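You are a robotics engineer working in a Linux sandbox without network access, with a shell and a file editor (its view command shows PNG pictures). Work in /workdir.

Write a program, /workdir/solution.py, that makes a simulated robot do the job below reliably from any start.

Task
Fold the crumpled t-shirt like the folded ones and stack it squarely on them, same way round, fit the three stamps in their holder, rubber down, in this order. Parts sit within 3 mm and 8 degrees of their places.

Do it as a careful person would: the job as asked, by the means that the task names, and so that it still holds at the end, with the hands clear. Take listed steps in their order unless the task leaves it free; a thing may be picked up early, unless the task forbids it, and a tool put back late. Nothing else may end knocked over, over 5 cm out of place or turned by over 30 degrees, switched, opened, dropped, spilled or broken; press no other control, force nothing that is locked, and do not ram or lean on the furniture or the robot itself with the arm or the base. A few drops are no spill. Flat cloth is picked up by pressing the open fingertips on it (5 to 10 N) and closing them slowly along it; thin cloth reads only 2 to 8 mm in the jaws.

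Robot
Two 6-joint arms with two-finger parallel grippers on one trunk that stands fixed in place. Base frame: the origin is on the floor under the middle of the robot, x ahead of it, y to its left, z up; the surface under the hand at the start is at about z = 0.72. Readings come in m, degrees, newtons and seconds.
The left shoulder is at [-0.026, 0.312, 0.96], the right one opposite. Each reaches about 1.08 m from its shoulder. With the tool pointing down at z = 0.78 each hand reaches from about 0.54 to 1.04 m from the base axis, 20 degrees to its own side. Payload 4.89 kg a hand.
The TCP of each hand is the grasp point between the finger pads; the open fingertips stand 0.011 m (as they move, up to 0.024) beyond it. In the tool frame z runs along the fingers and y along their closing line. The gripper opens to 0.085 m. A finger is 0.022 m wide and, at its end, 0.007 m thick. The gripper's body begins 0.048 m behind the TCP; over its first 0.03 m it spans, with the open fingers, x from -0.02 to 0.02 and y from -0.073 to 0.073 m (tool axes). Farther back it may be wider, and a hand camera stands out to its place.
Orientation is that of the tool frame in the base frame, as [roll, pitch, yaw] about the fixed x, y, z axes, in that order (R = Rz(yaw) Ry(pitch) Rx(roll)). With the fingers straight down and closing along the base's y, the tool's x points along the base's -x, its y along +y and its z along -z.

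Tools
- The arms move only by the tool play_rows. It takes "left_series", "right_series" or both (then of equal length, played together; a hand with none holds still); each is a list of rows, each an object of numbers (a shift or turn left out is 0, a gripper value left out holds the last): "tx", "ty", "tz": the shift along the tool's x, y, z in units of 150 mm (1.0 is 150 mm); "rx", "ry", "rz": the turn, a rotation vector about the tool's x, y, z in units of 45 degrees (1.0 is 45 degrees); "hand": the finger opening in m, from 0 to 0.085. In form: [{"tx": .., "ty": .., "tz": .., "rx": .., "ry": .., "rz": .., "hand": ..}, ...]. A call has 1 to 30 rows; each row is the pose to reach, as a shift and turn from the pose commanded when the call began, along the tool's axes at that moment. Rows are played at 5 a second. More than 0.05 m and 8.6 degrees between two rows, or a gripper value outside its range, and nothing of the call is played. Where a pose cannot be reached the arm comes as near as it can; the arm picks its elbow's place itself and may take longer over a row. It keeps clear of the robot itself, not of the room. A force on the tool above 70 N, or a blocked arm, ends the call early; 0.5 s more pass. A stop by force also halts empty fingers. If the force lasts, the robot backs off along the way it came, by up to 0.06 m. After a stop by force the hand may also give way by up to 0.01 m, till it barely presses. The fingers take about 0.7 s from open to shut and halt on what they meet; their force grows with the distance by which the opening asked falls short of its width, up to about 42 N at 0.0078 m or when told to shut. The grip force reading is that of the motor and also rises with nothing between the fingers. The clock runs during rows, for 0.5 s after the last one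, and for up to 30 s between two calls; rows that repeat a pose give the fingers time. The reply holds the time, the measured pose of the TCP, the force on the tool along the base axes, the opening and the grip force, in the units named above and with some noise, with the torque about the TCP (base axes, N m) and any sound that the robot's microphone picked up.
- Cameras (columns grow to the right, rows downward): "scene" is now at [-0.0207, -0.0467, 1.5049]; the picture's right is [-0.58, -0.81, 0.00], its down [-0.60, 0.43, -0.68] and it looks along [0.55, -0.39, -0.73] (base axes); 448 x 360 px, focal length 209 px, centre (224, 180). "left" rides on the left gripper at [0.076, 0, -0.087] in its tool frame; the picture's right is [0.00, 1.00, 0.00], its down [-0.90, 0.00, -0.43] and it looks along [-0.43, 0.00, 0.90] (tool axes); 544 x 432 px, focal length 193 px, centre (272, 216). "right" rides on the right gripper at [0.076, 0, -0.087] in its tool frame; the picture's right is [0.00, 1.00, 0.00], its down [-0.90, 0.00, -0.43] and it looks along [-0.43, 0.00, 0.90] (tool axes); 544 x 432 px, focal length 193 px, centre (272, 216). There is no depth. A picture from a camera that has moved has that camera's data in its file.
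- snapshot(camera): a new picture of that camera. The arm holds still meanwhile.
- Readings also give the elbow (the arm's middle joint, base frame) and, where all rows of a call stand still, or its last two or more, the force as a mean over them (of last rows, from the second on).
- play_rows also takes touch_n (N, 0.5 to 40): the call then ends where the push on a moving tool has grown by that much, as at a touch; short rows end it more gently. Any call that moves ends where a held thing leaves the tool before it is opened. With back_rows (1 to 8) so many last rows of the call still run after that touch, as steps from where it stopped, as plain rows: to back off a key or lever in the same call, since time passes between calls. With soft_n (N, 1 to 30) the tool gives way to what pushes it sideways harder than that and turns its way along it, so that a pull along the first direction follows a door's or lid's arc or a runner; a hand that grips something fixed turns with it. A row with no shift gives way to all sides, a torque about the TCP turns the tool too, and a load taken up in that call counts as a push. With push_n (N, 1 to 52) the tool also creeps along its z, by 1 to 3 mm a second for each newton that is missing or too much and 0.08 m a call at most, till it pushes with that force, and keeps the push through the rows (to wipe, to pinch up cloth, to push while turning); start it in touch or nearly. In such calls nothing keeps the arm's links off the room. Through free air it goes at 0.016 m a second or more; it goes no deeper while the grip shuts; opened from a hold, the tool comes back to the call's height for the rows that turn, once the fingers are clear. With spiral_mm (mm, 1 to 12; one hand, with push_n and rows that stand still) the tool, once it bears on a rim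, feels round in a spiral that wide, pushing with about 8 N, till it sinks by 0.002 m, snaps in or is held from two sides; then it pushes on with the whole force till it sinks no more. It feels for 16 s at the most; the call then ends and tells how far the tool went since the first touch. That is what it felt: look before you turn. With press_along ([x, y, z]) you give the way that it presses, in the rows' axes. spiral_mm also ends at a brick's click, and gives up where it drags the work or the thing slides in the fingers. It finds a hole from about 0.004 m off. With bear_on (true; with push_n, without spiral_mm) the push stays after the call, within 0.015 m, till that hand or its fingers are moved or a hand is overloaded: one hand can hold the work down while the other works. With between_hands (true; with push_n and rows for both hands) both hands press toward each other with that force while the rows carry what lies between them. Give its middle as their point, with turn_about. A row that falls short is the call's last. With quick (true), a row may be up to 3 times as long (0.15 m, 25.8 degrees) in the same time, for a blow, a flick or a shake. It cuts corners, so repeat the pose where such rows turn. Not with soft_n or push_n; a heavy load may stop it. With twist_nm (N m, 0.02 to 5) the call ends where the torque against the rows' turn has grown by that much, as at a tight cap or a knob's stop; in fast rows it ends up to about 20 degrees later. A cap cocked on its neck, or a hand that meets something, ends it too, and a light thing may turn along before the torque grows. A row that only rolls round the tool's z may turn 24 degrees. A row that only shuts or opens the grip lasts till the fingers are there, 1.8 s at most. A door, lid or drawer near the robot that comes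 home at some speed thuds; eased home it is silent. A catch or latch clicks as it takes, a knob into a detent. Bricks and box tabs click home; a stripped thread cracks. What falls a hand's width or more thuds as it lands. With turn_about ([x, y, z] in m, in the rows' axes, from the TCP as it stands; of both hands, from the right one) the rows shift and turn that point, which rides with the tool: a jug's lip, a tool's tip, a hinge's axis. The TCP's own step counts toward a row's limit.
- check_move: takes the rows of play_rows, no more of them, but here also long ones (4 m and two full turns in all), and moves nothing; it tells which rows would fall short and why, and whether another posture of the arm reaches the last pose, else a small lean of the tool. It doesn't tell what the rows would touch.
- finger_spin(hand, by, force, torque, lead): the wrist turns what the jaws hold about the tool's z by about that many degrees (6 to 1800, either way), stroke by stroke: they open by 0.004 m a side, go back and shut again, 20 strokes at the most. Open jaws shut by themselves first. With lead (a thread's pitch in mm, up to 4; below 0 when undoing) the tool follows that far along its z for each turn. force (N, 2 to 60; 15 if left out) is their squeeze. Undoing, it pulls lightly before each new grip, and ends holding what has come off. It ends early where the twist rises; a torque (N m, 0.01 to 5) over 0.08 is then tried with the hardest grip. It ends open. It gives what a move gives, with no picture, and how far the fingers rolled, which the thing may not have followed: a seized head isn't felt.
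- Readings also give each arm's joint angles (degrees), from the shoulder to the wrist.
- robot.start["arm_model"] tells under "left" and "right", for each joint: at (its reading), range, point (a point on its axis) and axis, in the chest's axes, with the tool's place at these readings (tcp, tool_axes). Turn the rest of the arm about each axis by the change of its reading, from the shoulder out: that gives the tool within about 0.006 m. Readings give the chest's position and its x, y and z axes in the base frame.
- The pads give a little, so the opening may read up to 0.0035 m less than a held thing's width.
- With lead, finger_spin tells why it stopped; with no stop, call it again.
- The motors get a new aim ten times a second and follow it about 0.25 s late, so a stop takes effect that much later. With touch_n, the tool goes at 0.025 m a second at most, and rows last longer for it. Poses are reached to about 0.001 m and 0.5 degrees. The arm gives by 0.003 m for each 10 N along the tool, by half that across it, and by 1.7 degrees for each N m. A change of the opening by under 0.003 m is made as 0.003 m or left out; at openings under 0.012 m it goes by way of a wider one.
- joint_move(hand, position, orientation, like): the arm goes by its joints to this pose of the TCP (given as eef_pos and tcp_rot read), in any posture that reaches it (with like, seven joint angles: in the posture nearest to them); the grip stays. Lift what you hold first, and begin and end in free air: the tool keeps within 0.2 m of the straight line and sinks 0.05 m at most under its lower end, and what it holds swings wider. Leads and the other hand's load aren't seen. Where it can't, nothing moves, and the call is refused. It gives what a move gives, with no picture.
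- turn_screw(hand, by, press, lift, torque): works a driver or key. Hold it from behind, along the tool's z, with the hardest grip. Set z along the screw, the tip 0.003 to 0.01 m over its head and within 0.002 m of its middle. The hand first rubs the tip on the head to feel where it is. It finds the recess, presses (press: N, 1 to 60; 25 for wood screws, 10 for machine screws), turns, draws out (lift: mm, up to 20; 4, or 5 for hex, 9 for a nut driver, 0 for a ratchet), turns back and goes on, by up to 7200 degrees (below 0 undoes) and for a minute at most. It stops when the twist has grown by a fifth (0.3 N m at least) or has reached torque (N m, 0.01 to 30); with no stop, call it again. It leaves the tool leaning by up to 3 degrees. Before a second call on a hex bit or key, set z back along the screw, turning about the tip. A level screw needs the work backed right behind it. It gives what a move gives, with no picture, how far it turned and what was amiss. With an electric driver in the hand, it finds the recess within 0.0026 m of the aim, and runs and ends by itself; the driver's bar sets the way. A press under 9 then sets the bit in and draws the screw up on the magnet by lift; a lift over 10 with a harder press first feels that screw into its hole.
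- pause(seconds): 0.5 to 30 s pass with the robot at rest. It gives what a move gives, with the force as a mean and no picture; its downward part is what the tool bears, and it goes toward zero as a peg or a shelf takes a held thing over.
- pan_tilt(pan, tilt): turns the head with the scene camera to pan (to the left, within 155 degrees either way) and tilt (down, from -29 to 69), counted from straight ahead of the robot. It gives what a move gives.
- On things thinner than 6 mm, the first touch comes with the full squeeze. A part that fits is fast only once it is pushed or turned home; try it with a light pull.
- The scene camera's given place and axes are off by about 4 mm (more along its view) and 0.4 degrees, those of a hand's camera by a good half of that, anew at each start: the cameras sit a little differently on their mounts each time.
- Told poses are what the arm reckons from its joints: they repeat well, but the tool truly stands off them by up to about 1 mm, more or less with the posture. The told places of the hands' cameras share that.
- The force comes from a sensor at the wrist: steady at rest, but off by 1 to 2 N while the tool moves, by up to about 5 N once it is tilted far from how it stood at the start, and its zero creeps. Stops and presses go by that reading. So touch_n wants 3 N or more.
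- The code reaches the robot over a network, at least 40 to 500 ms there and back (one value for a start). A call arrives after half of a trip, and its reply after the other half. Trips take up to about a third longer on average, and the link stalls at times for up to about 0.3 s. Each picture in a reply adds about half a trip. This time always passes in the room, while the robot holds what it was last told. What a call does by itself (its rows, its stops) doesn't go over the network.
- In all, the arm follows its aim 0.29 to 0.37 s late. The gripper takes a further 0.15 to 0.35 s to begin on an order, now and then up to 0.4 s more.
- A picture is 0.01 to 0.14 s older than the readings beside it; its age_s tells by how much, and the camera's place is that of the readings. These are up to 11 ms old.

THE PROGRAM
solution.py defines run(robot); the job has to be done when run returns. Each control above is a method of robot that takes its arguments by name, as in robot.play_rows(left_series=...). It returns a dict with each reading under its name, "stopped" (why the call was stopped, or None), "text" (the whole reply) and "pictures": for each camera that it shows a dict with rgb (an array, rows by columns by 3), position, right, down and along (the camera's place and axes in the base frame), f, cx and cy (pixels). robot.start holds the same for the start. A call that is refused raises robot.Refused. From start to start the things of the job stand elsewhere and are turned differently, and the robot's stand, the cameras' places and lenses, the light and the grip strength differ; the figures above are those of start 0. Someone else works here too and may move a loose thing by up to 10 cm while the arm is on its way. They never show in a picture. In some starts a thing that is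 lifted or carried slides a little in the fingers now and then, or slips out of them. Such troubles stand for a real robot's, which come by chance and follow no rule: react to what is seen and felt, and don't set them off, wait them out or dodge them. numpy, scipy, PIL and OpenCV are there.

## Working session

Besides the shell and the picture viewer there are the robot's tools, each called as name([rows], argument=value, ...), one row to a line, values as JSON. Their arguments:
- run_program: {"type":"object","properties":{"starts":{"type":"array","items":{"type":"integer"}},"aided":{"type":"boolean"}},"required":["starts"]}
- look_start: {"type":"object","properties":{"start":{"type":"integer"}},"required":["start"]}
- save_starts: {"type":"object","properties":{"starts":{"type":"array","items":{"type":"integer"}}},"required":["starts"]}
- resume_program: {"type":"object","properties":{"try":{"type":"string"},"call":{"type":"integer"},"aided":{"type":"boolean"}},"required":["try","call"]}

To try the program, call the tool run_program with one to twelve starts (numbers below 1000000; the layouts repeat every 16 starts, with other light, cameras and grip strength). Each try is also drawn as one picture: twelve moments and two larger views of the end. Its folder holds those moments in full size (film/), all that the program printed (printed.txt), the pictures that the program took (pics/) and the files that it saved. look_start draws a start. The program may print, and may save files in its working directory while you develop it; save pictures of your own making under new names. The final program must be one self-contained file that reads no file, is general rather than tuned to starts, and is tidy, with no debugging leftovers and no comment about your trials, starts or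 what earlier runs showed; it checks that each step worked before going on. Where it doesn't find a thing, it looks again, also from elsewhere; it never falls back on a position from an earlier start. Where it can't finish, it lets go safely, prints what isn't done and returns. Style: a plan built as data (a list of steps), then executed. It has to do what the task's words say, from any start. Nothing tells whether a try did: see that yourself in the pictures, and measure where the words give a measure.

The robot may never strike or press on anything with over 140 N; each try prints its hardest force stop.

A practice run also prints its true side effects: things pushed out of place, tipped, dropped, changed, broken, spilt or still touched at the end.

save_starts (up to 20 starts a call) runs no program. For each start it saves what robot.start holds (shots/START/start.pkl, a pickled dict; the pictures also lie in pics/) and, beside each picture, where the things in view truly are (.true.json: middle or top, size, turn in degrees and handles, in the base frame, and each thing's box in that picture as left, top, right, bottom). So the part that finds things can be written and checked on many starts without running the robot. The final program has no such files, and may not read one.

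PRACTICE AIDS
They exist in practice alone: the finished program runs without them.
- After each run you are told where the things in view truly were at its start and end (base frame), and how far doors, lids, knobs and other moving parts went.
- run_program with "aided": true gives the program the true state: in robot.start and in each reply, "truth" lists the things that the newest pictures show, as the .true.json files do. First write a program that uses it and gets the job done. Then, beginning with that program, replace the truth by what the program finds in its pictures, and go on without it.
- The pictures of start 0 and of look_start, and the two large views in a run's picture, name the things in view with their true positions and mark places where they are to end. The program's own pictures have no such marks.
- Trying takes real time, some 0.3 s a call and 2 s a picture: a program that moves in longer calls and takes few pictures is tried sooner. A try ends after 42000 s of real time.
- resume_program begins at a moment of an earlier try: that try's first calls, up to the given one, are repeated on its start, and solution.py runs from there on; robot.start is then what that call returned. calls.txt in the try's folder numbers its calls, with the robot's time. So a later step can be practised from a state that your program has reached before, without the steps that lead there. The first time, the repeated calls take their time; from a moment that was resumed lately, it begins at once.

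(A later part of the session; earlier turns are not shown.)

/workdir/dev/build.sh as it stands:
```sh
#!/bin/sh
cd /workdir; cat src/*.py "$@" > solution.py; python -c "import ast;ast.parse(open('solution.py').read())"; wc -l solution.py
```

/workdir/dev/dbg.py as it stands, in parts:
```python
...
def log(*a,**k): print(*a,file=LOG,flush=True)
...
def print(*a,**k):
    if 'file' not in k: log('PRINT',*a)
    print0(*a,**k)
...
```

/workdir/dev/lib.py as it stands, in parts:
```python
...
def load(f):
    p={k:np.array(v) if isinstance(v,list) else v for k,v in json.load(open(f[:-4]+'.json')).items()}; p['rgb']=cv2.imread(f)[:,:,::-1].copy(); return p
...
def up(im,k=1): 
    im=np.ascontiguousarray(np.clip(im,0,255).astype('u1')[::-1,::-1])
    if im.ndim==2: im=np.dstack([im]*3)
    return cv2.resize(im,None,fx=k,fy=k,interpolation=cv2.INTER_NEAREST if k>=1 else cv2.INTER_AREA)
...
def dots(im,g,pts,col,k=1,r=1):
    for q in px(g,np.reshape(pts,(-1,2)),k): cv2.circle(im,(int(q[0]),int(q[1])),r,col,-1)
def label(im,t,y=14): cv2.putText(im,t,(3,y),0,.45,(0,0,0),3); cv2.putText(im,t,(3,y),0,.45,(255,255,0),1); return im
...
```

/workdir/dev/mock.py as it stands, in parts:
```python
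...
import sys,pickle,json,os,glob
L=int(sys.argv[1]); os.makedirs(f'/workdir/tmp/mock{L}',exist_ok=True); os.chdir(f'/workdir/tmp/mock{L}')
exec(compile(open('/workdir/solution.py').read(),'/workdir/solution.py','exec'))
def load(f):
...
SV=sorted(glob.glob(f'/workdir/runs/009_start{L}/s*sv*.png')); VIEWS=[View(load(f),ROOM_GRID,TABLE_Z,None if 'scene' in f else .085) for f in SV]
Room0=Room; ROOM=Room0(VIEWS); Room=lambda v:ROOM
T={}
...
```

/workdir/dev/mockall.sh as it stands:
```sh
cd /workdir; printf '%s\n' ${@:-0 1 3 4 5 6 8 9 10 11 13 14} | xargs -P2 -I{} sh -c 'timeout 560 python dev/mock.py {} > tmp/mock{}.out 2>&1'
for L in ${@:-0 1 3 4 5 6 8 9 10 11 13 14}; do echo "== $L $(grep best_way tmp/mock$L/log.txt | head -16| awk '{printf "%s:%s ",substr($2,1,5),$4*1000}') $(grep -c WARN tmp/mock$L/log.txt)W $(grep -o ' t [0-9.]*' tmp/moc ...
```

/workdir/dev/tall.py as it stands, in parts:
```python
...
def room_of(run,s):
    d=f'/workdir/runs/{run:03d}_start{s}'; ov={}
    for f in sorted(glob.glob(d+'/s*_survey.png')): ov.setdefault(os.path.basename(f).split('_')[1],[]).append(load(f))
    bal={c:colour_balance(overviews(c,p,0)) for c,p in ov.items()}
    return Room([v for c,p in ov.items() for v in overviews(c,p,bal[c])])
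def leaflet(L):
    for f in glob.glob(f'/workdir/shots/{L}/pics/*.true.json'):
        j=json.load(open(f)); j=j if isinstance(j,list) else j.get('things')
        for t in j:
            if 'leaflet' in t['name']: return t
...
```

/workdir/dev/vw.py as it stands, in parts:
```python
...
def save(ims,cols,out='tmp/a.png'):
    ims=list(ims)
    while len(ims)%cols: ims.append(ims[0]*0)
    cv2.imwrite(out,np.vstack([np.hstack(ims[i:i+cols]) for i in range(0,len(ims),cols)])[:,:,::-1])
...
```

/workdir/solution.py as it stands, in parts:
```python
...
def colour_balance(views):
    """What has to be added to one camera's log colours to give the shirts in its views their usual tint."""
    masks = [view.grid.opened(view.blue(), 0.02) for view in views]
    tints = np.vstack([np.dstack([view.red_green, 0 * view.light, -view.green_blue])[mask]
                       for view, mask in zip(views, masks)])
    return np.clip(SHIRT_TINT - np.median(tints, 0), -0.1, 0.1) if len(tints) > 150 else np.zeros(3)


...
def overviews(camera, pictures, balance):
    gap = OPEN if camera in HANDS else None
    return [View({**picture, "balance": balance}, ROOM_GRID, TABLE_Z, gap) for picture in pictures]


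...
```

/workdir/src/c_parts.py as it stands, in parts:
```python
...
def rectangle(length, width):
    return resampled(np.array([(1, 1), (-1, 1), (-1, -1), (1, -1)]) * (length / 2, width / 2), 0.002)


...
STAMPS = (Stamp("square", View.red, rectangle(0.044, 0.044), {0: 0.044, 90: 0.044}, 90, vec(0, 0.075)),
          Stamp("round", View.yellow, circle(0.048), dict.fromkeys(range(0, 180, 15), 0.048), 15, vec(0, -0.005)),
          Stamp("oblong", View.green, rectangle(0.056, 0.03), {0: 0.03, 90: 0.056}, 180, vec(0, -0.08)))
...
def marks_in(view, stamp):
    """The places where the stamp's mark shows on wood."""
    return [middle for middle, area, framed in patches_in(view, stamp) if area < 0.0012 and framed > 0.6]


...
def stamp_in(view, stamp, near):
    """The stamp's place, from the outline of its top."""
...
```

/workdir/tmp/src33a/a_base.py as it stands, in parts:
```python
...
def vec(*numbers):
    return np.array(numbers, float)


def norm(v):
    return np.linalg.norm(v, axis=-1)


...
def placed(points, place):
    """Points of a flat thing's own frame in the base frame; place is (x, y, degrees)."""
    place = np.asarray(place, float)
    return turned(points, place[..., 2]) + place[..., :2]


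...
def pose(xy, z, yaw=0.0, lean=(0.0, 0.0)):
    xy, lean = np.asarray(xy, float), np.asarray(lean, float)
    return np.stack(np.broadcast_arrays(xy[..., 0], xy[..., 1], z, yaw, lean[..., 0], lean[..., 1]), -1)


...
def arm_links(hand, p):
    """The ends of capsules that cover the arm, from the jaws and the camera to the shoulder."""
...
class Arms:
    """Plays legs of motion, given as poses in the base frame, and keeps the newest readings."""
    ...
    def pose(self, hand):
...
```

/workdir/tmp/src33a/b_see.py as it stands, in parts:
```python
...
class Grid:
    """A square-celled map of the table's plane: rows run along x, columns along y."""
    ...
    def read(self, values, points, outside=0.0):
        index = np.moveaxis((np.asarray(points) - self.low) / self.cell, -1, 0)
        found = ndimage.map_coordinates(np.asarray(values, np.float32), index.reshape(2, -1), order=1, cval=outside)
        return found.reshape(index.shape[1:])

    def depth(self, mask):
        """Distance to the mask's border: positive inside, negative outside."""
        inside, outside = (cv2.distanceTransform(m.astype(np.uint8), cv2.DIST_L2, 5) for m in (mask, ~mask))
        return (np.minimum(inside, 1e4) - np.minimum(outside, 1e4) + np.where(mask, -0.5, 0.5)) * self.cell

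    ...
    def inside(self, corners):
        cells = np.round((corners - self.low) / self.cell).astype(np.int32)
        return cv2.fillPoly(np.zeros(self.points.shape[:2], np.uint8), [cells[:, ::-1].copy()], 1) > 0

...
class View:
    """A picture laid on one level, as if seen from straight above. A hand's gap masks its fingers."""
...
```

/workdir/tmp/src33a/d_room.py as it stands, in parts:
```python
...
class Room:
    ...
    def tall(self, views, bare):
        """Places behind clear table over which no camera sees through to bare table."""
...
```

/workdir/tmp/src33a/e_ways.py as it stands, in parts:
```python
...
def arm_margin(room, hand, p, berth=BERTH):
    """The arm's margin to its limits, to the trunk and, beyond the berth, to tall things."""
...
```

```bash
cd /workdir && cat > tmp/t2.py <<'E'
# how far the mark lies from the fitted middle, in all recorded close views
exec(open('/workdir/dev/lib.py').read())
import re
out=[]
for d in sorted(glob.glob('/workdir/runs/03[12]*'))[::2]+sorted(glob.glob('/workdir/runs/029*')):
    lines=open(d+'/log.txt').read().split('\n')
    for i,l in enumerate(lines):
        m=re.search(r'find_stamp agreed_place \[([^\]]*)\]',l)
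        if not m: continue
        near=np.array(eval(m.group(1)))[:2]; n=int(lines[i-1].split()[0]); f=glob.glob(d+'/s%03d*png'%n)[0]
        v=View(load(f),Grid(near-.085,near+.085,.0005),.752,.085)
        for st in STAMPS:
            ms=[q for q in marks_in(v,st) if norm(q-near)<.02]
            if ms:
                try: pl=stamp_in(v,st,near); out.append((round(float(norm(pl[:2]-ms[0]))*1000,1),st.name))
                except Setback as e: print(f,e)
print(len(out),sorted(out)[-12:])
E
timeout 500 python tmp/t2.py; cat tmp/mockall33.txt
```

```text
90 [(0.8, 'square'), (0.8, 'square'), (0.9, 'oblong'), (0.9, 'oblong'), (1.3, 'square'), (1.4, 'oblong'), (1.6, 'oblong'), (1.6, 'oblong'), (1.8, 'oblong'), (2.5, 'square'), (3.2, 'oblong'), (4.1, 'round')]
== 9 stamp:22 stamp:80 draw_:77 broad:38 lay_f:13 first:10 first:-3 first:3 squar:105 pat_d:65 stamp:22 stamp:118 stamp:84  0W  t 383.8
== 13 stamp:98 stamp:121 draw_:77 broad:25 lay_f:0 first:26 first:-24 first:-14 first:-2 first:-12 first:7 pat_d:65 stamp:102 stamp:108 stamp:101  6W  t 370.0
== 10 stamp:44 draw_:64 broad:5 lay_f:0 first:5 first:-17 first:5 first:8 pat_d:19 stamp:90 stamp:111 stamp:97  0W  t 348.8
== 1 draw_:47 broad:19 lay_f:25 first:23 first:-4 first:9 first:24 squar:61 pat_d:18 stamp:77 stamp:118 stamp:103  0W  t 307.2
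== 14 stamp:89 draw_:55 broad:29 lay_f:26 first:24 first:9 first:31 pat_d:18 stamp:94 stamp:85 stamp:102  0W  t 347.0
== 8 stamp:91 draw_:68 broad:37 lay_f:36 first:49 first:33 first:17 pat_d:24 stamp:95 stamp:115 stamp:101  0W  t 343.8
== 11 draw_:67 broad:38 lay_f:9 first:20 first:9 first:13 squar:133 pat_d:26 stamp:131 stamp:88 stamp:105  0W  t 298.8
```

```bash
cd /workdir && cat src/i_fold.py; grep -E 'best_way|WARN|PRINT|places_to_fold|stacking_way|folding_margins' tmp/mock13/log.txt tmp/mock10/log.txt tmp/mock9/log.txt | cut -c1-260 | grep -v stamp_way
```

```text
# ---------------------------------------------------------------- steps: folding and stacking

FOLDING_ROOM = mirrored([(0.015, 0.07), (-0.1, 0.22), (-0.19, 0.195), (-0.2, 0.155), (-0.435, 0.15), (-0.45, 0.08)])
SleeveHold = namedtuple("SleeveHold", "down depth worth")
SLEEVE_HOLDS = (SleeveHold(0.0, PINCH_DEPTH, 0.03), SleeveHold(0.04, PINCH_DEPTH, 0.018),
                SleeveHold(0.015, 0.065, 0.015))
CROSS_FOLD_X = -0.216
CrossHold = namedtuple("CrossHold", "offsets lean worth")
CROSS_HOLDS = (CrossHold((0.068, -0.068), 0, AMPLE), CrossHold((0.076, -0.076), 0, 0.02),
               CrossHold((0.068, -0.068), 15, 0.015), CrossHold((0.068, -0.068), -15, 0.015))
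ONE_HANDED = CrossHold((0,), 0, HARDLY)
CROSS_DEPTH, CROSS_SPAN, CROSS_ARC = 0.04, 0.05, 0.35
CARRY_Y, HANGING_LENGTH, LAY_X, TWIST_LEVER = 0.078, 0.187, -0.192, 0.018
LAY_CHOICES = ((0.02, 0), (0.02, 0.006), (0.02, 0.012), (0.01, 0.012), (0, 0.012), (0, 0.018), (-0.02, 0.018))
PAT_SPOTS = np.array([(-0.18, 0), (-0.125, 0), (-0.07, 0)])


def fold_track(start, end, rest, lean=30, arc=0.4):
    """From a pinch in an arc over to the end, the fingers leaning back onto the fold."""
    over, t = end - start[:2], np.linspace(0.25, 1, 4)
    turn = 2 * wrap(bearing(over) - bearing(start[4:]))
    heights = 0.004 + (rest - 0.004) * t + arc * norm(over) * np.sin(np.pi * t)
    return np.vstack([start, pose(start[:2] + np.outer(1 - np.cos(np.pi * t), over / 2), TABLE_Z + heights,
                                  start[3] + turn * t, np.outer(-lean * t, unit(over)))])


def side_tracks(outline, side, hold=SLEEVE_HOLDS[0]):
    """Tracks that fold in the sleeve and the hem's corner where these stand out on this side, the longer first."""
    x, y = outline[:, 0], side * outline[:, 1]
    line = np.interp(x, *np.transpose(FOLDED_SIDE[:-3:-1]))
    tracks = []
    for beyond in sorted((np.where(zone, y - line, -1) for zone in (x > -0.25, x < -0.34)), key=np.max, reverse=True):
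        if beyond.max() > 0.019:
            edge_x, (down, depth, _) = x[beyond > beyond.max() - 0.02].mean(), hold
            if edge_x < -0.25:
                edge_x, (down, depth, _) = max(x[np.argmax(beyond - 0.3 * x)], -0.403), SLEEVE_HOLDS[0]
            i = np.argmax(beyond - 10 * abs(x - edge_x + down) - (beyond < beyond.max() - 0.035))
            start = pinch_pose(outline[i], vec(0, -side), min(depth, 0.005 + beyond[i] / 2))
            end_y = min(2 * line[i] - side * start[1] + 0.004, side * start[1] - 0.03)
            tracks.append(fold_track(start, vec(min(x[i], -0.1), side * end_y), 0.018))
    return tracks


def end_edge(outline, y, end):
    """The point of an outline's collar end (1) or hem end (-1) that lies so far from its middle line."""
    return outline[np.argmin(abs(outline[:, 1] - y) + (end * outline[:, 0] < (end * outline[:, 0]).max() - 0.06))]


def cross_tracks(outline, hold):
    """Tracks that fold the hem end over the collar end."""
    tracks = []
    for y in hold.offsets:
        start = pinch_pose(end_edge(outline, y, -1), vec(1, 0), CROSS_DEPTH)
        end = vec(2 * CROSS_FOLD_X - start[0] - 0.004, 1.04 * start[1] + 0.004)
        tracks.append(fold_track(start, end, 0.021, 15, CROSS_ARC))
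        tracks[-1][1:, 5] += hold.lean * vec(0.5, 1, 1, 1) - 6 * np.sign(y)
    return tracks


def lifting_tracks(outline):
    """Tracks that lift the folded shirt by the two corners of its fold."""
    starts = [pinch_pose(end_edge(outline, y, -1), vec(1, 0)) for y in (CARRY_Y, -CARRY_Y)]
    return [[start, pose(start[:2] + (0.1, 0), PILE_Z + HANGING_LENGTH + 0.04, start[3])] for start in starts]


def stacking_tracks(drag, aside):
    """Tracks, in the pile's frame, that lay the hanging shirt down from the collar to the fold, the other side up."""
    return [lay_track(vec(LAY_X, y + aside), 90, vec(-1, 0), HANGING_LENGTH, 20, 0.022, drag, PILE_Z)
            for y in (-CARRY_Y, CARRY_Y)]


def folding_margins(room, places, outline):
    """The margins for all folds at each place; one hand will do for the sides, but two are better."""
    def margins(*tracks, most=AMPLE):
        return np.minimum(margins_of(room, tracks_at(tracks, places)), most)

    found = [np.max([margins(*cross_tracks(STRIP[0], hold), most=hold.worth) for hold in CROSS_HOLDS], 0)]
    for side in (1, -1):
        if tracks := side_tracks(outline, side):
            first = np.max([margins(side_tracks(outline, side, hold)[0], most=hold.worth) for hold in SLEEVE_HOLDS], 0)
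            found.append(np.maximum(margins(*tracks), np.min([first, *map(margins, tracks[1:])], 0)))
    return np.min(found, 0)


def places_to_fold(room, pile):
    """The best places for the flat shirt, and their margins; good places are also tried a little displaced."""
    def laying(places):
        turning = 0.001 * (100 - abs(wrap(places[:, 2] + 180 - pile[2])))
        arms = margins_of(room, tracks_at(flat_tracks(HEM_HOLD, True), places))
        return soft_least(room.margins(FOLDING_ROOM, places) + 0.012, turning, arms)

    def all_steps(places):
        lifting = margins_of(room, tracks_at(lifting_tracks(DOUBLED[0]), places))
        return soft_least(laying(places), folding_margins(room, places, FLAT[0]) - 0.005, lifting)

    places, _ = room.places(FOLDING_ROOM, 2000, pile[2] + np.arange(80, 281, 10))
    places = places[varied(places, laying(places), 330)]
    fitness = all_steps(places)
    for _ in range(2):
        near = places[varied(places, fitness, 12)].repeat(8, 0) + room.chance.normal(0, (0.012, 0.016, 3), (96, 3))
        places, fitness = np.vstack([places, near]), np.append(fitness, all_steps(near))
    good = fitting(fitness + 0.005)
    good = good[varied(places[good], fitness[good], 100)]
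    return places[good], fitness[good]


def shirt_as(work, shapes, anchor):
    """The shirt's place by the anchor, and its outline in its own frame; it has to have one of these shapes."""
    cloth = find_shirt(work)
    fits = [cloth.find(shape, work.shirt_angle + np.arange(-20, 21, 5)) for shape in shapes] if cloth else []
    fit = max(fits, key=lambda fit: fit.share, default=None)
    if not fit or fit.share < 0.6:
        raise Spoilt("the shirt has lost its shape")
    place = Fit(cloth, anchor, fit.place).place
    work.shirt_angle = place[2]
    return place, unplaced(cloth.outline, place)


def first_with_room(work, place, choices):
    """The way along the first of these sets of tracks for which the arms have room, or else the roomiest."""
    ways, worths = [], []
    for tracks in choices:
        way = best_way(work.room, tracks_at(tracks, place))
        outer_fingers = [p[0, :2] - 0.045 * closing_way(p[0]) for p in way.poses.values()]
        crowding = max(0, 0.008 - work.room.from_things(outer_fingers).min())
        if way.margin > ENOUGH + 0.007 * work.setbacks and not crowding:
            return way
        ways.append(way)
        worths.append(min(way.margin, 0) + (0.006 * len(way.poses) - min(crowding, 0.012)) * (way.margin > BARELY))
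    return ways[np.argmax(worths)]


def fold_over(work, way, span=0.04, sweep=0.0):
    if way.margin < HARDLY:
        raise Spoilt("the shirt lies out of reach")
    work.pinch(way, span)
    work.move(*legs_of(way.poses, GENTLE))
    work.release(sweep=sweep)


def fold_side(work, side):
    """Folds one side in, and again whatever of it still stands out."""
    for folds_left in range(4, -1, -1):
        place, outline = shirt_as(work, STAGES[side], FAR_SIDE[side])
        choices = [side_tracks(outline, side, hold) for hold in SLEEVE_HOLDS]
        if not choices[0]:
            return
        if folds_left:
            fold_over(work, first_with_room(work, place, (tracks[:count] for count in (2, 1) for tracks in choices)))
    raise Spoilt("a side of the shirt still stands out")


def fold_across(work):
    """Folds the hem end over the collar end; the print stays underneath."""
    if packet_on_table(work):
        return
    place, outline = shirt_as(work, [STRIP], STRIP)
    way = first_with_room(work, place, (cross_tracks(outline, hold) for hold in CROSS_HOLDS))
    if way.margin < HARDLY + 0.008 * work.setbacks:
        way = first_with_room(work, place, [cross_tracks(outline, ONE_HANDED)])
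    fold_over(work, way, CROSS_SPAN, 0.05)
    work.shirt_near = placed(PACKET_MIDDLE, place)
    if not packet_on_table(work):
        raise Spoilt("the folded shirt is not neat")


def neat(cloth, fit):
    return fit if fit and fit.share > 0.8 and 0.03 < cloth.area < 0.047 else None


def packet_on_table(work):
    """The fit of the shirt if it lies neatly folded on the table with its print down, else None."""
    cloth = find_shirt(work)
    return cloth and not cloth.print and neat(cloth, cloth.find(DOUBLED, work.shirt_angle + np.arange(-20, 21, 5)))


def with_twist_allowed_for(poses, pile):
    """A hand that leans sideways wrings its corner shorter; it is held lower, and stops sooner, by as much."""
    stations, sideways = np.arange(len(poses)) / BETWEEN, dot(poses[:, 4:], heading(poses[:, 3]))
    shorter = TWIST_LEVER * abs(np.sin(np.radians(sideways[2 * BETWEEN:].mean() - sideways[0, 0])))
    lower, sooner = np.interp(stations, (1, 2, 3, 5), (0, 1, 1, 0)), np.interp(stations, (3, 5), (0, 1))
    return poses + shorter * pose(np.outer(sooner, heading(pile[2])), -lower)


def stacking_way(work, lift):
    """The way onto the pile; where room is tight, it keeps nearer to the robot's middle and is a little shorter."""
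    ways, inwards = [], np.sign(unplaced(vec(0.5, 0), work.pile)[1])
    for drag, aside in LAY_CHOICES:
        poses = leaning_poses(work.room, chained(lift, tracks_at(stacking_tracks(drag, aside * inwards), work.pile)))
        poses, _ = eased(work.room, {hand: with_twist_allowed_for(p, work.pile) for hand, p in poses.items()}, 5)
        ways.append(Way(poses, margin_along(work.room, poses)))
        if ways[-1].margin > 0.005 * work.setbacks:
            break
    return max(ways, key=lambda way: way.margin)


def stack_shirt(work):
    """Lifts the folded shirt with both hands and lays it on the pile, print up."""
    cloth = find_shirt(work)
    if not cloth:
        return
    packet = packet_on_table(work)
    if not packet:
        raise Spoilt("the shirt has come unfolded")
    work.pile = find_pile(work, placed(PACKET_MIDDLE, work.pile))
    place = Fit(cloth, FOLD_END, packet.place).place
    way = stacking_way(work, tracks_at(lifting_tracks(unplaced(cloth.outline, place)), place))
    if way.margin < HARDLY:
        raise Spoilt("the folded shirt lies out of reach")
    work.pinch(way, CROSS_SPAN)
    work.carry(*legs_of(way.poses, GENTLE, 0, 1), *legs_of(way.poses, 0.3, 1, 2))
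    work.carry(*legs_of(way.poses, 0.15, 2))
    work.release(sweep=0.04)
    work.move(*legs_of({hand: p[4 * BETWEEN + 1::-1] for hand, p in way.poses.items()}, BRISK, 0, 3))


def stack_seen(work):
    return Cloth(work.look(placed(PACKET_MIDDLE, work.pile), 0.33, PILE_Z + 0.02, 0.3, 0.0015))


def stacked(work):
    """The shirt on the pile, and its place; it has to lie there folded, print up."""
    cloth = stack_seen(work)
    fit = neat(cloth, cloth.packet())
    if not fit or abs(wrap(fit.place[2] - work.pile[2])) > 20:
        raise Spoilt("the shirt has come unfolded on the pile")
    return cloth, fit.place


def square_up(work):
    """Where the collar lies off the pile's middle, draws a shoulder outwards; the cloth springs back a little."""
    for allowed in (0.016, 0.021):
        cloth, _ = stacked(work)
        aside = cloth.collar_aside(work.pile)
        outwards, outline = vec(0, -np.sign(aside)), unplaced(cloth.outline, work.pile)
        overhang = (outline[abs(outline[:, 0] + 0.06) < 0.02] @ outwards).max() - PACKET_WIDTH / 2
        if abs(aside) < allowed or overhang > 0.008:
            return
        start = pinch_pose(vec(-0.065, aside) + 0.088 * outwards, -outwards, z=PILE_Z + 0.004)
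        track = [start, raised(start, 0.014), start + pose((0.7 * abs(aside) + 0.007) * outwards, 0.016)]
        way = best_way(work.room, tracks_at([track], work.pile))
        if way.margin > BARELY:
            work.cloth = cloth
            work.pinch(way, CROSS_SPAN)
            work.move(*legs_of(way.poses, 0.06))
            work.release(sweep=0.035)


def pat_down(work):
    """Pats the shirt on the pile flat, first along its middle and then to both sides of it."""
    pats = list(itertools.product((0.03, 0.08), PAT_SPOTS))
    track = [pose(spot, PILE_Z + height + fingertip(gap) - fingertip(0))
             for gap, spot in pats for height in (0.072, 0.032, 0.012, 0.072)]
    way = best_way(work.room, tracks_at([track[-1], *track], work.pile))
    work.travel({hand: poses[0] for hand, poses in way.poses.items()})
    for i, (gap, _) in enumerate(pats):
        work.move(*(leg for k, speed in enumerate((GENTLE, 0.12, 0.05, GENTLE), 4 * i)
                    for leg in legs_of(way.poses, speed, k, k + 1, dict.fromkeys(way.poses, gap))))


def check_stack(work):
    cloth, place = stacked(work)
    if from_pile(work, cloth.outline).max() > 0.025 or abs(wrap(place[2] - work.pile[2])) > 8:
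        raise Spoilt("the shirt does not lie squarely on the pile")
    if from_packet(place, cloth.outline).max() > 0.018:
        raise Spoilt("a part of the shirt sticks out")
tmp/mock13/log.txt:  # all_steps folding_margins -0.007 cpu 10.3
tmp/mock13/log.txt:  # all_steps folding_margins -0.001 cpu 4.5
tmp/mock13/log.txt:  # all_steps folding_margins -0.002 cpu 4.6
tmp/mock13/log.txt:  # survey places_to_fold [  0.281   0.016 223.323] [-0.015 -0.027] cpu 23.6
tmp/mock13/log.txt:  # all_steps folding_margins -0.005 cpu 9.2
tmp/mock13/log.txt:  # all_steps folding_margins -0.002 cpu 4.2
tmp/mock13/log.txt:  # all_steps folding_margins -0.000 cpu 4.4
tmp/mock13/log.txt:  # make_room places_to_fold [  0.266   0.055 218.263] [-0.015 -0.024] cpu 26.8
tmp/mock13/log.txt:  # all_steps folding_margins -0.006 cpu 9.1
tmp/mock13/log.txt:  # all_steps folding_margins -0.003 cpu 4.2
tmp/mock13/log.txt:  # all_steps folding_margins -0.003 cpu 4.4
tmp/mock13/log.txt:  # make_room places_to_fold [  0.268   0.046 219.217] [-0.014 -0.025] cpu 27.0
tmp/mock13/log.txt:  # draw_out best_way 0.077 lfar@2.0:77,lself@0.0:102 {'left': ([0.36, 0.07, 0.75, -19.96], [0.54, 0.46, 0.76, -20.0, -6.84, -18.79])} cpu 0.4
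tmp/mock13/log.txt:  # broadside_way best_way 0.025 rtall@4.5:25,lnear@7.0:28 {'right': ([0.45, 0.03, 0.75, 6.57], [0.31, 0.09, 0.76, 0.0, 0.0, 0.0]), 'left': ([0.55, 0.45, 0.75, -27.87], [0.31, 0.57, 0.76, 0.0, -4.3, -2.55])} cpu 0.9
tmp/mock13/log.txt:  # lay_flat best_way -0.000 rtall@0.0:0,rfar@5.0:27 {'right': ([0.6, 0.21, 0.75, 89.93], [0.65, 0.21, 0.75, 129.22, 12.8, -16.46]), 'left': ([0.6, 0.46, 0.75, -90.07], [0.5, 0.4, 0.75, -50.78, -7.75, -6.32])} cpu 0.6
tmp/mock13/log.txt:WARN margin right 2 [  0.622   0.211   0.753  89.925  -3.016 -11.996] -0.008460466994962503 0.026511426159579243
tmp/mock13/log.txt:WARN margin right 3 [  0.622   0.211   0.747  89.925  -3.016 -11.996] -0.012101781548758095 0.026847918473054455
tmp/mock13/log.txt:WARN margin right 0 [  0.622   0.211   0.747  89.925  -3.016 -11.996] -0.012101781548758095 0.026847918473054455
tmp/mock13/log.txt:WARN margin right 1 [  0.622   0.211   0.747  89.925  -3.016 -11.996] -0.012101781548758095 0.026847918473054455
tmp/mock13/log.txt:WARN margin right 2 [  0.622   0.211   0.747  89.925  -3.016 -11.996] -0.012101781548758095 0.026847918473054455
tmp/mock13/log.txt:WARN margin right 3 [  0.618   0.211   0.747  89.925  -3.016 -11.996] -0.009540873146818932 0.02930976800827545
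tmp/mock13/log.txt:  # spread_shirt folding_margins -0.008 cpu 1.1
tmp/mock13/log.txt:  # first_with_room best_way 0.026 rself@4.0:26,rtall@0.0:46 {'right': ([0.46, -0.02, 0.75, 33.59], [0.33, 0.16, 0.76, 33.59, 16.6, 7.01]), 'left': ([0.65, 0.2, 0.75, 33.59], [0.6, 0.27, 0.76, 33.59, 16.6, -24.99])} cpu 0.1
tmp/mock13/log.txt:  # first_with_room best_way -0.024 rself@1.0:-19,apart@0.0:-16 {'right': ([0.24, 0.32, 0.75, 213.42], [0.37, 0.13, 0.76, 213.42, -16.52, -6.96]), 'left': ([0.51, 0.4, 0.75, 33.42], [0.56, 0.33, 0.76, 33.42, -16.52, 25.04])} cpu 0.5
tmp/mock13/log.txt:  # first_with_room best_way -0.014 apart@0.0:-14,rself@0.0:8 {'right': ([0.29, 0.32, 0.75, 33.42], [0.39, 0.17, 0.76, 33.59, -12.86, -4.49]), 'left': ([0.51, 0.4, 0.75, 33.42], [0.56, 0.33, 0.76, 33.19, -19.23, 22.75])} cpu 0.6
tmp/mock13/log.txt:  # first_with_room best_way -0.002 apart@0.0:6,rself@0.0:7 {'right': ([0.28, 0.29, 0.75, 213.42], [0.35, 0.18, 0.76, 206.98, -14.07, -8.23]), 'left': ([0.51, 0.4, 0.75, 33.42], [0.56, 0.33, 0.76, 33.14, -15.94, 24.97])} cpu 0.9
tmp/mock13/log.txt:  # first_with_room best_way -0.012 rtall@0.0:-12,lself@4.0:12 {'right': ([0.61, 0.23, 0.75, 123.46], [0.32, 0.04, 0.76, 125.57, 9.03, 13.52]), 'left': ([0.53, 0.35, 0.75, -56.54], [0.25, 0.16, 0.76, -55.9, -5.85, -1.11])} cpu 0.6
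tmp/mock13/log.txt:  # first_with_room best_way 0.007 apart@0.0:7,lself@4.0:8 {'right': ([0.61, 0.23, 0.75, 123.46], [0.33, 0.04, 0.76, 125.87, 9.03, -2.46]), 'left': ([0.53, 0.35, 0.75, -56.54], [0.25, 0.17, 0.76, -56.22, -5.22, -0.72])} cpu 0.2
tmp/mock13/log.txt:  # stack_shirt stacking_way 0.001 rfar@2.0:1,apart@2.5:6 {'right': [[0.43, 0.11, 0.75, -56.76, -3.97, 0.56], [0.35, 0.05, 1.01, -56.48, -0.77, 2.39], [0.44, 0.59, 0.98, -89.98, 22.98, 66.2], [0.42, 0.59, 0.93, -89.17, 19.9, 64.34], [0.38, 0
tmp/mock13/log.txt:  # pat_down best_way 0.065 lnear@15.0:65,lself@15.0:98 {'left': ([0.37, 0.7, 0.85, 0.52], [0.37, 0.7, 0.85, 0.52, 0.0, 0.0])} cpu 0.1
tmp/mock13/log.txt:PRINT All steps are done.
tmp/mock10/log.txt:  # all_steps folding_margins -0.001 cpu 17.3
tmp/mock10/log.txt:  # all_steps folding_margins 0.002 cpu 5.9
tmp/mock10/log.txt:  # all_steps folding_margins 0.002 cpu 5.7
tmp/mock10/log.txt:  # survey places_to_fold [  0.204   0.193 196.144] [-0.013 -0.024] cpu 36.0
tmp/mock10/log.txt:  # all_steps folding_margins 0.003 cpu 13.8
tmp/mock10/log.txt:  # all_steps folding_margins 0.007 cpu 4.4
tmp/mock10/log.txt:  # all_steps folding_margins 0.005 cpu 4.3
tmp/mock10/log.txt:  # make_room places_to_fold [  0.233   0.17  203.299] [-0.01 -0.02] cpu 31.2
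tmp/mock10/log.txt:  # all_steps folding_margins 0.003 cpu 11.0
tmp/mock10/log.txt:  # all_steps folding_margins 0.005 cpu 4.4
tmp/mock10/log.txt:  # all_steps folding_margins 0.004 cpu 4.5
tmp/mock10/log.txt:  # make_room places_to_fold [  0.234   0.169 202.701] [-0.009 -0.021] cpu 28.0
tmp/mock10/log.txt:  # draw_out best_way 0.064 lfar@2.0:64,lself@0.0:78 {'left': ([0.34, 0.06, 0.75, -12.58], [0.51, 0.41, 0.76, -20.0, -6.84, -18.79])} cpu 0.7
tmp/mock10/log.txt:  # broadside_way best_way 0.005 rtall@4.5:5,lnear@7.0:37 {'right': ([0.42, -0.02, 0.75, 8.04], [0.3, 0.03, 0.76, 0.0, 0.0, 0.0]), 'left': ([0.52, 0.4, 0.75, -27.21], [0.3, 0.51, 0.76, 0.0, -14.08, -5.17])} cpu 1.3
tmp/mock10/log.txt:  # lay_flat best_way 0.000 rtall@0.0:0,rfar@5.0:31 {'right': ([0.58, 0.15, 0.75, 89.52], [0.65, 0.21, 0.75, 112.7, 0.99, -8.88]), 'left': ([0.59, 0.39, 0.75, -90.48], [0.55, 0.44, 0.75, -67.3, -9.23, -3.86])} cpu 0.7
tmp/mock10/log.txt:  # spread_shirt folding_margins 0.005 cpu 1.4
tmp/mock10/log.txt:  # first_with_room best_way 0.005 rtall@0.0:5,apart@3.8:12 {'right': ([0.42, 0.03, 0.75, 22.45], [0.34, 0.25, 0.76, 22.33, -3.8, -27.75]), 'left': ([0.65, 0.21, 0.75, 22.45], [0.61, 0.29, 0.76, 22.45, 11.31, -27.43])} cpu 0.8
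tmp/mock10/log.txt:  # first_with_room best_way -0.017 apart@0.0:-17,rself@0.0:-13 {'right': ([0.27, 0.4, 0.75, 22.55], [0.36, 0.19, 0.76, 22.55, -11.5, 11.71]), 'left': ([0.56, 0.44, 0.75, 22.55], [0.59, 0.35, 0.76, 22.55, -11.5, 27.71])} cpu 0.8
tmp/mock10/log.txt:  # first_with_room best_way 0.005 rself@0.0:10,rtall@4.0:12 {'right': ([0.31, 0.4, 0.75, 22.55], [0.39, 0.22, 0.76, 22.52, -8.75, 11.7]), 'left': ([0.56, 0.44, 0.75, 22.55], [0.59, 0.35, 0.76, 22.59, -11.5, 27.33])} cpu 0.8
tmp/mock10/log.txt:  # first_with_room best_way 0.008 rtall@0.0:10,lself@4.0:25 {'right': ([0.61, 0.26, 0.75, 112.49], [0.3, 0.12, 0.76, 114.77, 11.45, 11.56]), 'left': ([0.56, 0.38, 0.75, -67.51], [0.26, 0.25, 0.76, -67.09, -18.38, -2.87])} cpu 0.2
tmp/mock10/log.txt:  # stack_shirt stacking_way 0.011 lroll@5.8:12,apart@5.8:12 {'right': [[0.42, 0.16, 0.75, -67.48, -1.93, -3.22], [0.32, 0.13, 1.01, -67.7, 0.06, 0.36], [0.4, 0.56, 0.99, -88.77, 10.24, 44.76], [0.38, 0.56, 0.94, -88.63, 5.76, 40.83], [0.34,
tmp/mock10/log.txt:  # pat_down best_way 0.019 lnear@15.0:19,lself@15.0:36 {'left': ([0.32, 0.65, 0.85, 1.2], [0.32, 0.65, 0.85, 1.2, 0.0, 0.0])} cpu 0.1
tmp/mock10/log.txt:PRINT All steps are done.
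tmp/mock9/log.txt:  # all_steps folding_margins -0.003 cpu 10.8
tmp/mock9/log.txt:  # all_steps folding_margins -0.004 cpu 4.4
tmp/mock9/log.txt:  # all_steps folding_margins -0.002 cpu 4.6
tmp/mock9/log.txt:  # survey places_to_fold [  0.272   0.013 221.164] [-0.015 -0.027] cpu 23.8
tmp/mock9/log.txt:  # all_steps folding_margins -0.006 cpu 9.5
tmp/mock9/log.txt:  # all_steps folding_margins 0.002 cpu 4.3
tmp/mock9/log.txt:  # all_steps folding_margins -0.002 cpu 4.3
tmp/mock9/log.txt:  # make_room places_to_fold [  0.233   0.178 203.856] [-0.013 -0.023] cpu 27.2
tmp/mock9/log.txt:  # all_steps folding_margins -0.006 cpu 9.1
tmp/mock9/log.txt:  # all_steps folding_margins -0.002 cpu 4.5
tmp/mock9/log.txt:  # all_steps folding_margins 0.002 cpu 4.4
tmp/mock9/log.txt:  # make_room places_to_fold [  0.236   0.174 202.939] [-0.013 -0.021] cpu 27.7
tmp/mock9/log.txt:  # draw_out best_way 0.077 lfar@2.0:77,lself@0.0:80 {'left': ([0.34, 0.02, 0.75, -0.53], [0.44, 0.47, 0.76, -10.0, -3.47, -19.7])} cpu 0.5
tmp/mock9/log.txt:  # broadside_way best_way 0.038 lnear@7.0:38,rfar@3.0:43 {'right': ([0.43, 0.03, 0.75, 17.12], [0.31, 0.11, 0.76, 0.0, 0.0, 0.0]), 'left': ([0.45, 0.46, 0.75, -16.3], [0.31, 0.59, 0.76, 0.0, -4.17, -2.75])} cpu 1.1
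tmp/mock9/log.txt:  # lay_flat best_way 0.013 rtall@0.0:13,apart@4.2:20 {'right': ([0.6, 0.23, 0.75, 90.06], [0.64, 0.22, 0.75, 112.94, 11.04, -13.77]), 'left': ([0.6, 0.47, 0.75, -89.94], [0.56, 0.45, 0.75, -67.06, -9.21, -3.9])} cpu 0.5
tmp/mock9/log.txt:  # spread_shirt folding_margins 0.001 cpu 1.0
tmp/mock9/log.txt:  # first_with_room best_way 0.010 apart@4.0:10,rtall@0.8:25 {'right': ([0.43, 0.04, 0.75, 23.69], [0.34, 0.26, 0.76, 23.69, -3.94, -27.47]), 'left': ([0.65, 0.23, 0.75, 23.69], [0.61, 0.31, 0.76, 23.69, 12.06, -27.47])} cpu 0.4
tmp/mock9/log.txt:  # first_with_room best_way -0.003 rself@0.0:1,apart@0.0:8 {'right': ([0.27, 0.41, 0.75, 23.86], [0.36, 0.2, 0.76, 23.66, -21.19, 22.15]), 'left': ([0.55, 0.45, 0.75, 23.86], [0.59, 0.37, 0.76, 24.32, -12.04, 27.18])} cpu 0.5
tmp/mock9/log.txt:  # first_with_room best_way 0.003 rtall@0.0:6,rfar@0.0:23 {'right': ([0.61, 0.27, 0.75, 113.9], [0.3, 0.12, 0.76, 116.2, 11.16, 11.84]), 'left': ([0.56, 0.39, 0.75, -66.1], [0.26, 0.26, 0.76, -65.67, -18.93, -3.14])} cpu 0.1
tmp/mock9/log.txt:  # stack_shirt stacking_way 0.001 rfar@2.0:1,apart@2.8:6 {'right': [[0.42, 0.17, 0.75, -66.57, -3.49, 0.52], [0.33, 0.13, 1.01, -66.52, -0.35, 0.37], [0.44, 0.59, 0.98, -88.75, 23.0, 66.2], [0.42, 0.59, 0.93, -88.76, 20.7, 64.37], [0.38, 0.5
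tmp/mock9/log.txt:  # square_up best_way 0.105 lnear@2.0:105,lself@2.0:158 {'left': ([0.38, 0.67, 0.79, 0.66], [0.38, 0.64, 0.81, 0.66, -0.03, 3.0])} cpu 0.0
tmp/mock9/log.txt:  # pat_down best_way 0.065 lnear@15.0:65,lself@15.0:99 {'left': ([0.37, 0.7, 0.85, 0.66], [0.37, 0.7, 0.85, 0.66, 0.0, 0.0])} cpu 0.1
tmp/mock9/log.txt:PRINT All steps are done.
```

```bash
cd /workdir && cat dev/tall.py; echo ------; cat dev/tall2.py; grep -n -B1 -A0 'leant' runs/032*/log.txt | cut -c1-260
```

```text
exec(open('/workdir/dev/lib.py').read())
import re
def room_of(run,s):
    d=f'/workdir/runs/{run:03d}_start{s}'; ov={}
    for f in sorted(glob.glob(d+'/s*_survey.png')): ov.setdefault(os.path.basename(f).split('_')[1],[]).append(load(f))
    bal={c:colour_balance(overviews(c,p,0)) for c,p in ov.items()}
    return Room([v for c,p in ov.items() for v in overviews(c,p,bal[c])])
def leaflet(L):
    for f in glob.glob(f'/workdir/shots/{L}/pics/*.true.json'):
        j=json.load(open(f)); j=j if isinstance(j,list) else j.get('things')
        for t in j:
            if 'leaflet' in t['name']: return t
if __name__=='__main__':
  ims=[]
  for run,s,n in ((32,170,79),(32,174,79),(32,175,79),(28,121,79),(27,95,79)):
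    room=room_of(run,s); t=leaflet(s%16); f=glob.glob(f'/workdir/runs/{run:03d}_start{s}/s{n:03d}*png')[0]; j=load(f)['joints'][1]
    A=Arms.__new__(Arms); A.readings={'right_eef_pos':j[:3],'right_tcp_rot':j[3:]}; p=A.pose('right'); L=arm_links('right',p)
    print(s,t['centre'],t['size'],p,'margin',arm_margin(room,'right',p)); print(L[2:7].reshape(-1,6).round(3))
    g=room.grid; im=up(np.dstack([room.table*120+(room.tall_distance<=0)*120,room.table*120,room.table*120]),3)
    dots(im,g,placed(rectangle(*t['size'][:2])[0],(*t['centre'][:2],t['yaw'])),(255,255,0),3,0)
    for a,b in L: dots(im,g,np.linspace(a[:2],b[:2],20),(0,255,255),3,1)
    ims.append(label(np.ascontiguousarray(im[:,300:800]),str(s)))
  save(ims,3)
------
exec(open('/workdir/dev/tall.py').read().split("if __name__")[0])
ims=[]
for s in (170,174,169):
  t=leaflet(s%16)
  for f in sorted(glob.glob(f'/workdir/runs/032_start{s}/s*_survey.png')):
    if 'left' in f and '010' not in f and '013' not in f: continue
    p=load(f); g=Grid(vec(*t['centre'][:2])+(-.15,.05),vec(*t['centre'][:2])+(.15,.35),.001)
    v=View(p,g,.985); im=up(v.rgb); dots(im,g,placed(rectangle(*t['size'][:2])[0],(*t['centre'][:2],t['yaw'])),(255,255,0),1,0); dots(im,g,vec(*t['centre'][:2])+(0,.21),(255,0,0),1,2)
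    ims.append(label(im,'%d %s'%(s,os.path.basename(f)[:10])))
save(ims,7)
runs/032_start170/log.txt-107-78 pinch left=4 right=4 real 35 t 240.8  l [0.5489, 0.3913, 0.7466] F[0.3, -0.3, -0.1] g0.04/0.0 r [0.5285, 0.1395, 0.7447] F[-0.3, -0.2, -0.7] g0.0397/0.1
runs/032_start170/log.txt:108:      ['the right forearm leant on something, up to 54 N', 'hardest press of base, trunk or arm so far: 54 N']
--
runs/032_start174/log.txt-107-78 pinch left=4 right=4 real 28 t 240.4  l [0.5706, 0.3319, 0.7473] F[0.0, -0.6, 0.6] g0.04/0.0 r [0.572, 0.0844, 0.7472] F[-0.7, -0.6, 1.3] g0.04/0.5
runs/032_start174/log.txt:108:      ['the right forearm leant on something, up to 20 N']
--
runs/032_start175/log.txt-109-80 pinch left=8 right=8 push_=6 real 73 t 250.0  l [0.586, 0.3093, 0.7461] F[1.9, 0.3, 5.9] g0.0031/23.8 r [0.6082, 0.0649, 0.7464] F[3.0, 0.2, 6.4] g0.0037/23.6
runs/032_start175/log.txt:110:      ['the right forearm leant on something, up to 10 N']
```

```bash
cd /workdir && cat > tmp/t3.py <<'E'
exec(open('/workdir/dev/tall.py').read().split("if __name__")[0])
import copy
ims=[]
for run,s in ((32,170),(32,174),(32,175),(32,169),(32,173),(32,161),(32,162),(32,172)):
    room=room_of(run,s); t=leaflet(s%16); g=room.grid
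    foot=placed(np.array([(1,1),(-1,1),(-1,-1),(1,-1)])*np.array(t['size'][:2])/2,(*t['centre'][:2],t['yaw']))
    true=copy.copy(room); true.tall_distance=-g.depth(g.inside(foot))
    c=vec(*t['centre'][:2])+(-.053,.21)
    print(s,'L',s%16,'centre',t['centre'][:2],t['yaw'],'map depth at corner, +10cm along front, far corner',[round(-float(g.read(room.tall_distance,q))*1000) for q in (c,c+(0,-.1),c+(.05,0),c+(.1,0))])
    if s in (170,174,175):
        f=glob.glob(f'/workdir/runs/{run:03d}_start{s}/s079*png')[0]; j=load(f)['joints'][1]
        A=Arms.__new__(Arms); A.readings={'right_eef_pos':j[:3],'right_tcp_rot':j[3:]}; p=A.pose('right')
        print('    margin map %.0f true-footprint %.0f'%(arm_margin(room,'right',p)*1000,arm_margin(true,'right',p)*1000),p,'forearm end',arm_links('right',p)[4].round(3).tolist())
    im=up(np.dstack([room.table*120+(room.tall_distance<=0)*120,room.table*120,room.table*120]),4)
    dots(im,g,placed(rectangle(*t['size'][:2])[0],(*t['centre'][:2],t['yaw'])),(255,255,0),4,0); dots(im,g,c,(0,255,255),4,2)
    ims.append(label(np.ascontiguousarray(im[150:,500:950]),str(s)))
save(ims,4)
E
python tmp/t3.py
```

```text
170 L 10 centre [0.591, -0.28] 90.0 map depth at corner, +10cm along front, far corner [-7, 18, 6, -2]
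    margin map -52 true-footprint -52 [ 0.5285  0.1395  0.7447 85.3971 -3.2974  0.1651] forearm end [[0.464, 0.076, 0.991], [0.548, -0.028, 0.991]]
174 L 14 centre [0.641, -0.33] 90.0 map depth at corner, +10cm along front, far corner [-8, 20, 0, 0]
    margin map -41 true-footprint -58 [ 0.572   0.0844  0.7472 90.2916 -3.1984 -0.3164] forearm end [[0.502, 0.031, 0.994], [0.576, -0.081, 0.994]]
175 L 15 centre [0.641, -0.33] 90.0 map depth at corner, +10cm along front, far corner [-8, 20, 8, 3]
    margin map -28 true-footprint -28 [  0.6268   0.0674   0.7467  95.1058  -1.9527 -11.4242] forearm end [[0.552, 0.061, 0.998], [0.625, -0.051, 0.998]]
169 L 9 centre [0.641, -0.23] 90.0 map depth at corner, +10cm along front, far corner [-12, 20, 4, 4]
173 L 13 centre [0.641, -0.23] 90.0 map depth at corner, +10cm along front, far corner [-12, 20, 4, 6]
161 L 1 centre [0.641, -0.33] 90.0 map depth at corner, +10cm along front, far corner [6, 28, 7, 0]
162 L 2 centre [0.691, -0.28] 90.0 map depth at corner, +10cm along front, far corner [8, 22, 6, -2]
172 L 12 centre [0.691, -0.28] 90.0 map depth at corner, +10cm along front, far corner [5, 22, 5, -2]
```

View /workdir/tmp/a.png

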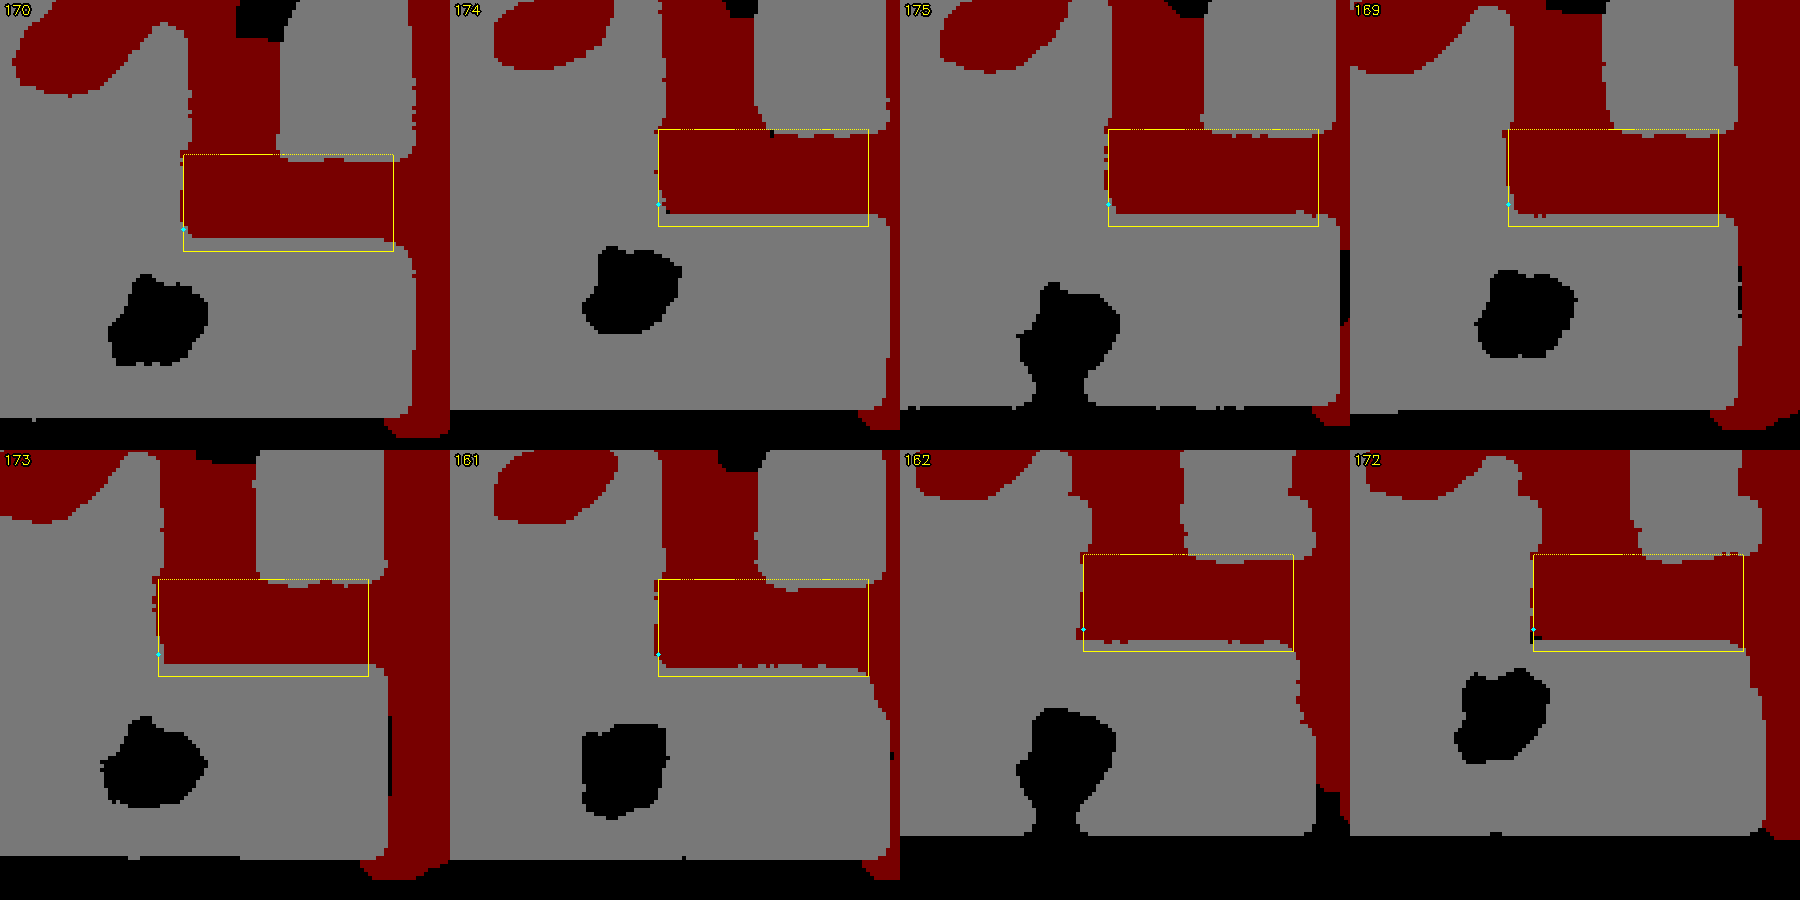

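```bash
cd /workdir && python - <<'E'
s=open('dev/mock.py').read()
s=s.replace("os.makedirs(f'/workdir/tmp/mock{L}',exist_ok=True); os.chdir(f'/workdir/tmp/mock{L}')","D=f'/workdir/tmp/mock{L}'+os.environ.get('TAG',''); os.makedirs(D,exist_ok=True); os.chdir(D); SOL=os.environ.get('SOL','/workdir/solution.py')")
s=s.replace("exec(compile(open('/workdir/solution.py').read(),'/workdir/solution.py','exec'))","exec(compile(open(SOL).read(),SOL,'exec'))")
s=s.replace("Room0=Room; ROOM","""if os.environ.get('S32'):
    ov={}
    for f in sorted(glob.glob('/workdir/runs/032_start%d/s*_survey.png'%(160+L))): ov.setdefault(os.path.basename(f).split('_')[1],[]).append(load(f))
    VIEWS=[v for c,p in ov.items() for v in overviews(c,p,colour_balance(overviews(c,p,0)))]
Room0=Room; ROOM""")
open('dev/mock.py','w').write(s)
E
cat > dev/mockseeds.sh <<'E'
# usage: mockseeds.sh "layouts" "seeds"
cd /workdir; cat src/*.py dev/dbg.py > tmp/sol_mock.py
for s in $2; do for L in $1; do echo "$L $s"; done; done | xargs -P2 -L1 sh -c 'SOL=/workdir/tmp/sol_mock.py S32=1 NOISE=${NOISE:-1} SEED=$1 TAG=_$1 timeout 800 python dev/mock.py $0 > tmp/mock$0_$1.out 2>&1'
for L in $1; do for s in $2; do f=tmp/mock${L}_$s/log.txt; echo "== $L/$s $(grep -E 'best_way|stacking_way' $f | grep -v stamp_way | head -20| awk '{printf "%s:%s ",substr($2,1,5),$4*1000}') $(grep -c WARN $f)W $(grep -o ' t [0-9.]*' $f | tail -1)"; grep -E 'PRINT|Error' $f | grep -v 'All steps' | uniq | head -3 | cut -c1-150; done; done
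E
(sh dev/mockseeds.sh "9 13 10 14" "1 2 4" > tmp/seeds33.txt 2>&1 &); sleep 2; sh dev/build.sh dev/dbg.py dev/e33.py
```

```text
2320 solution.py
```

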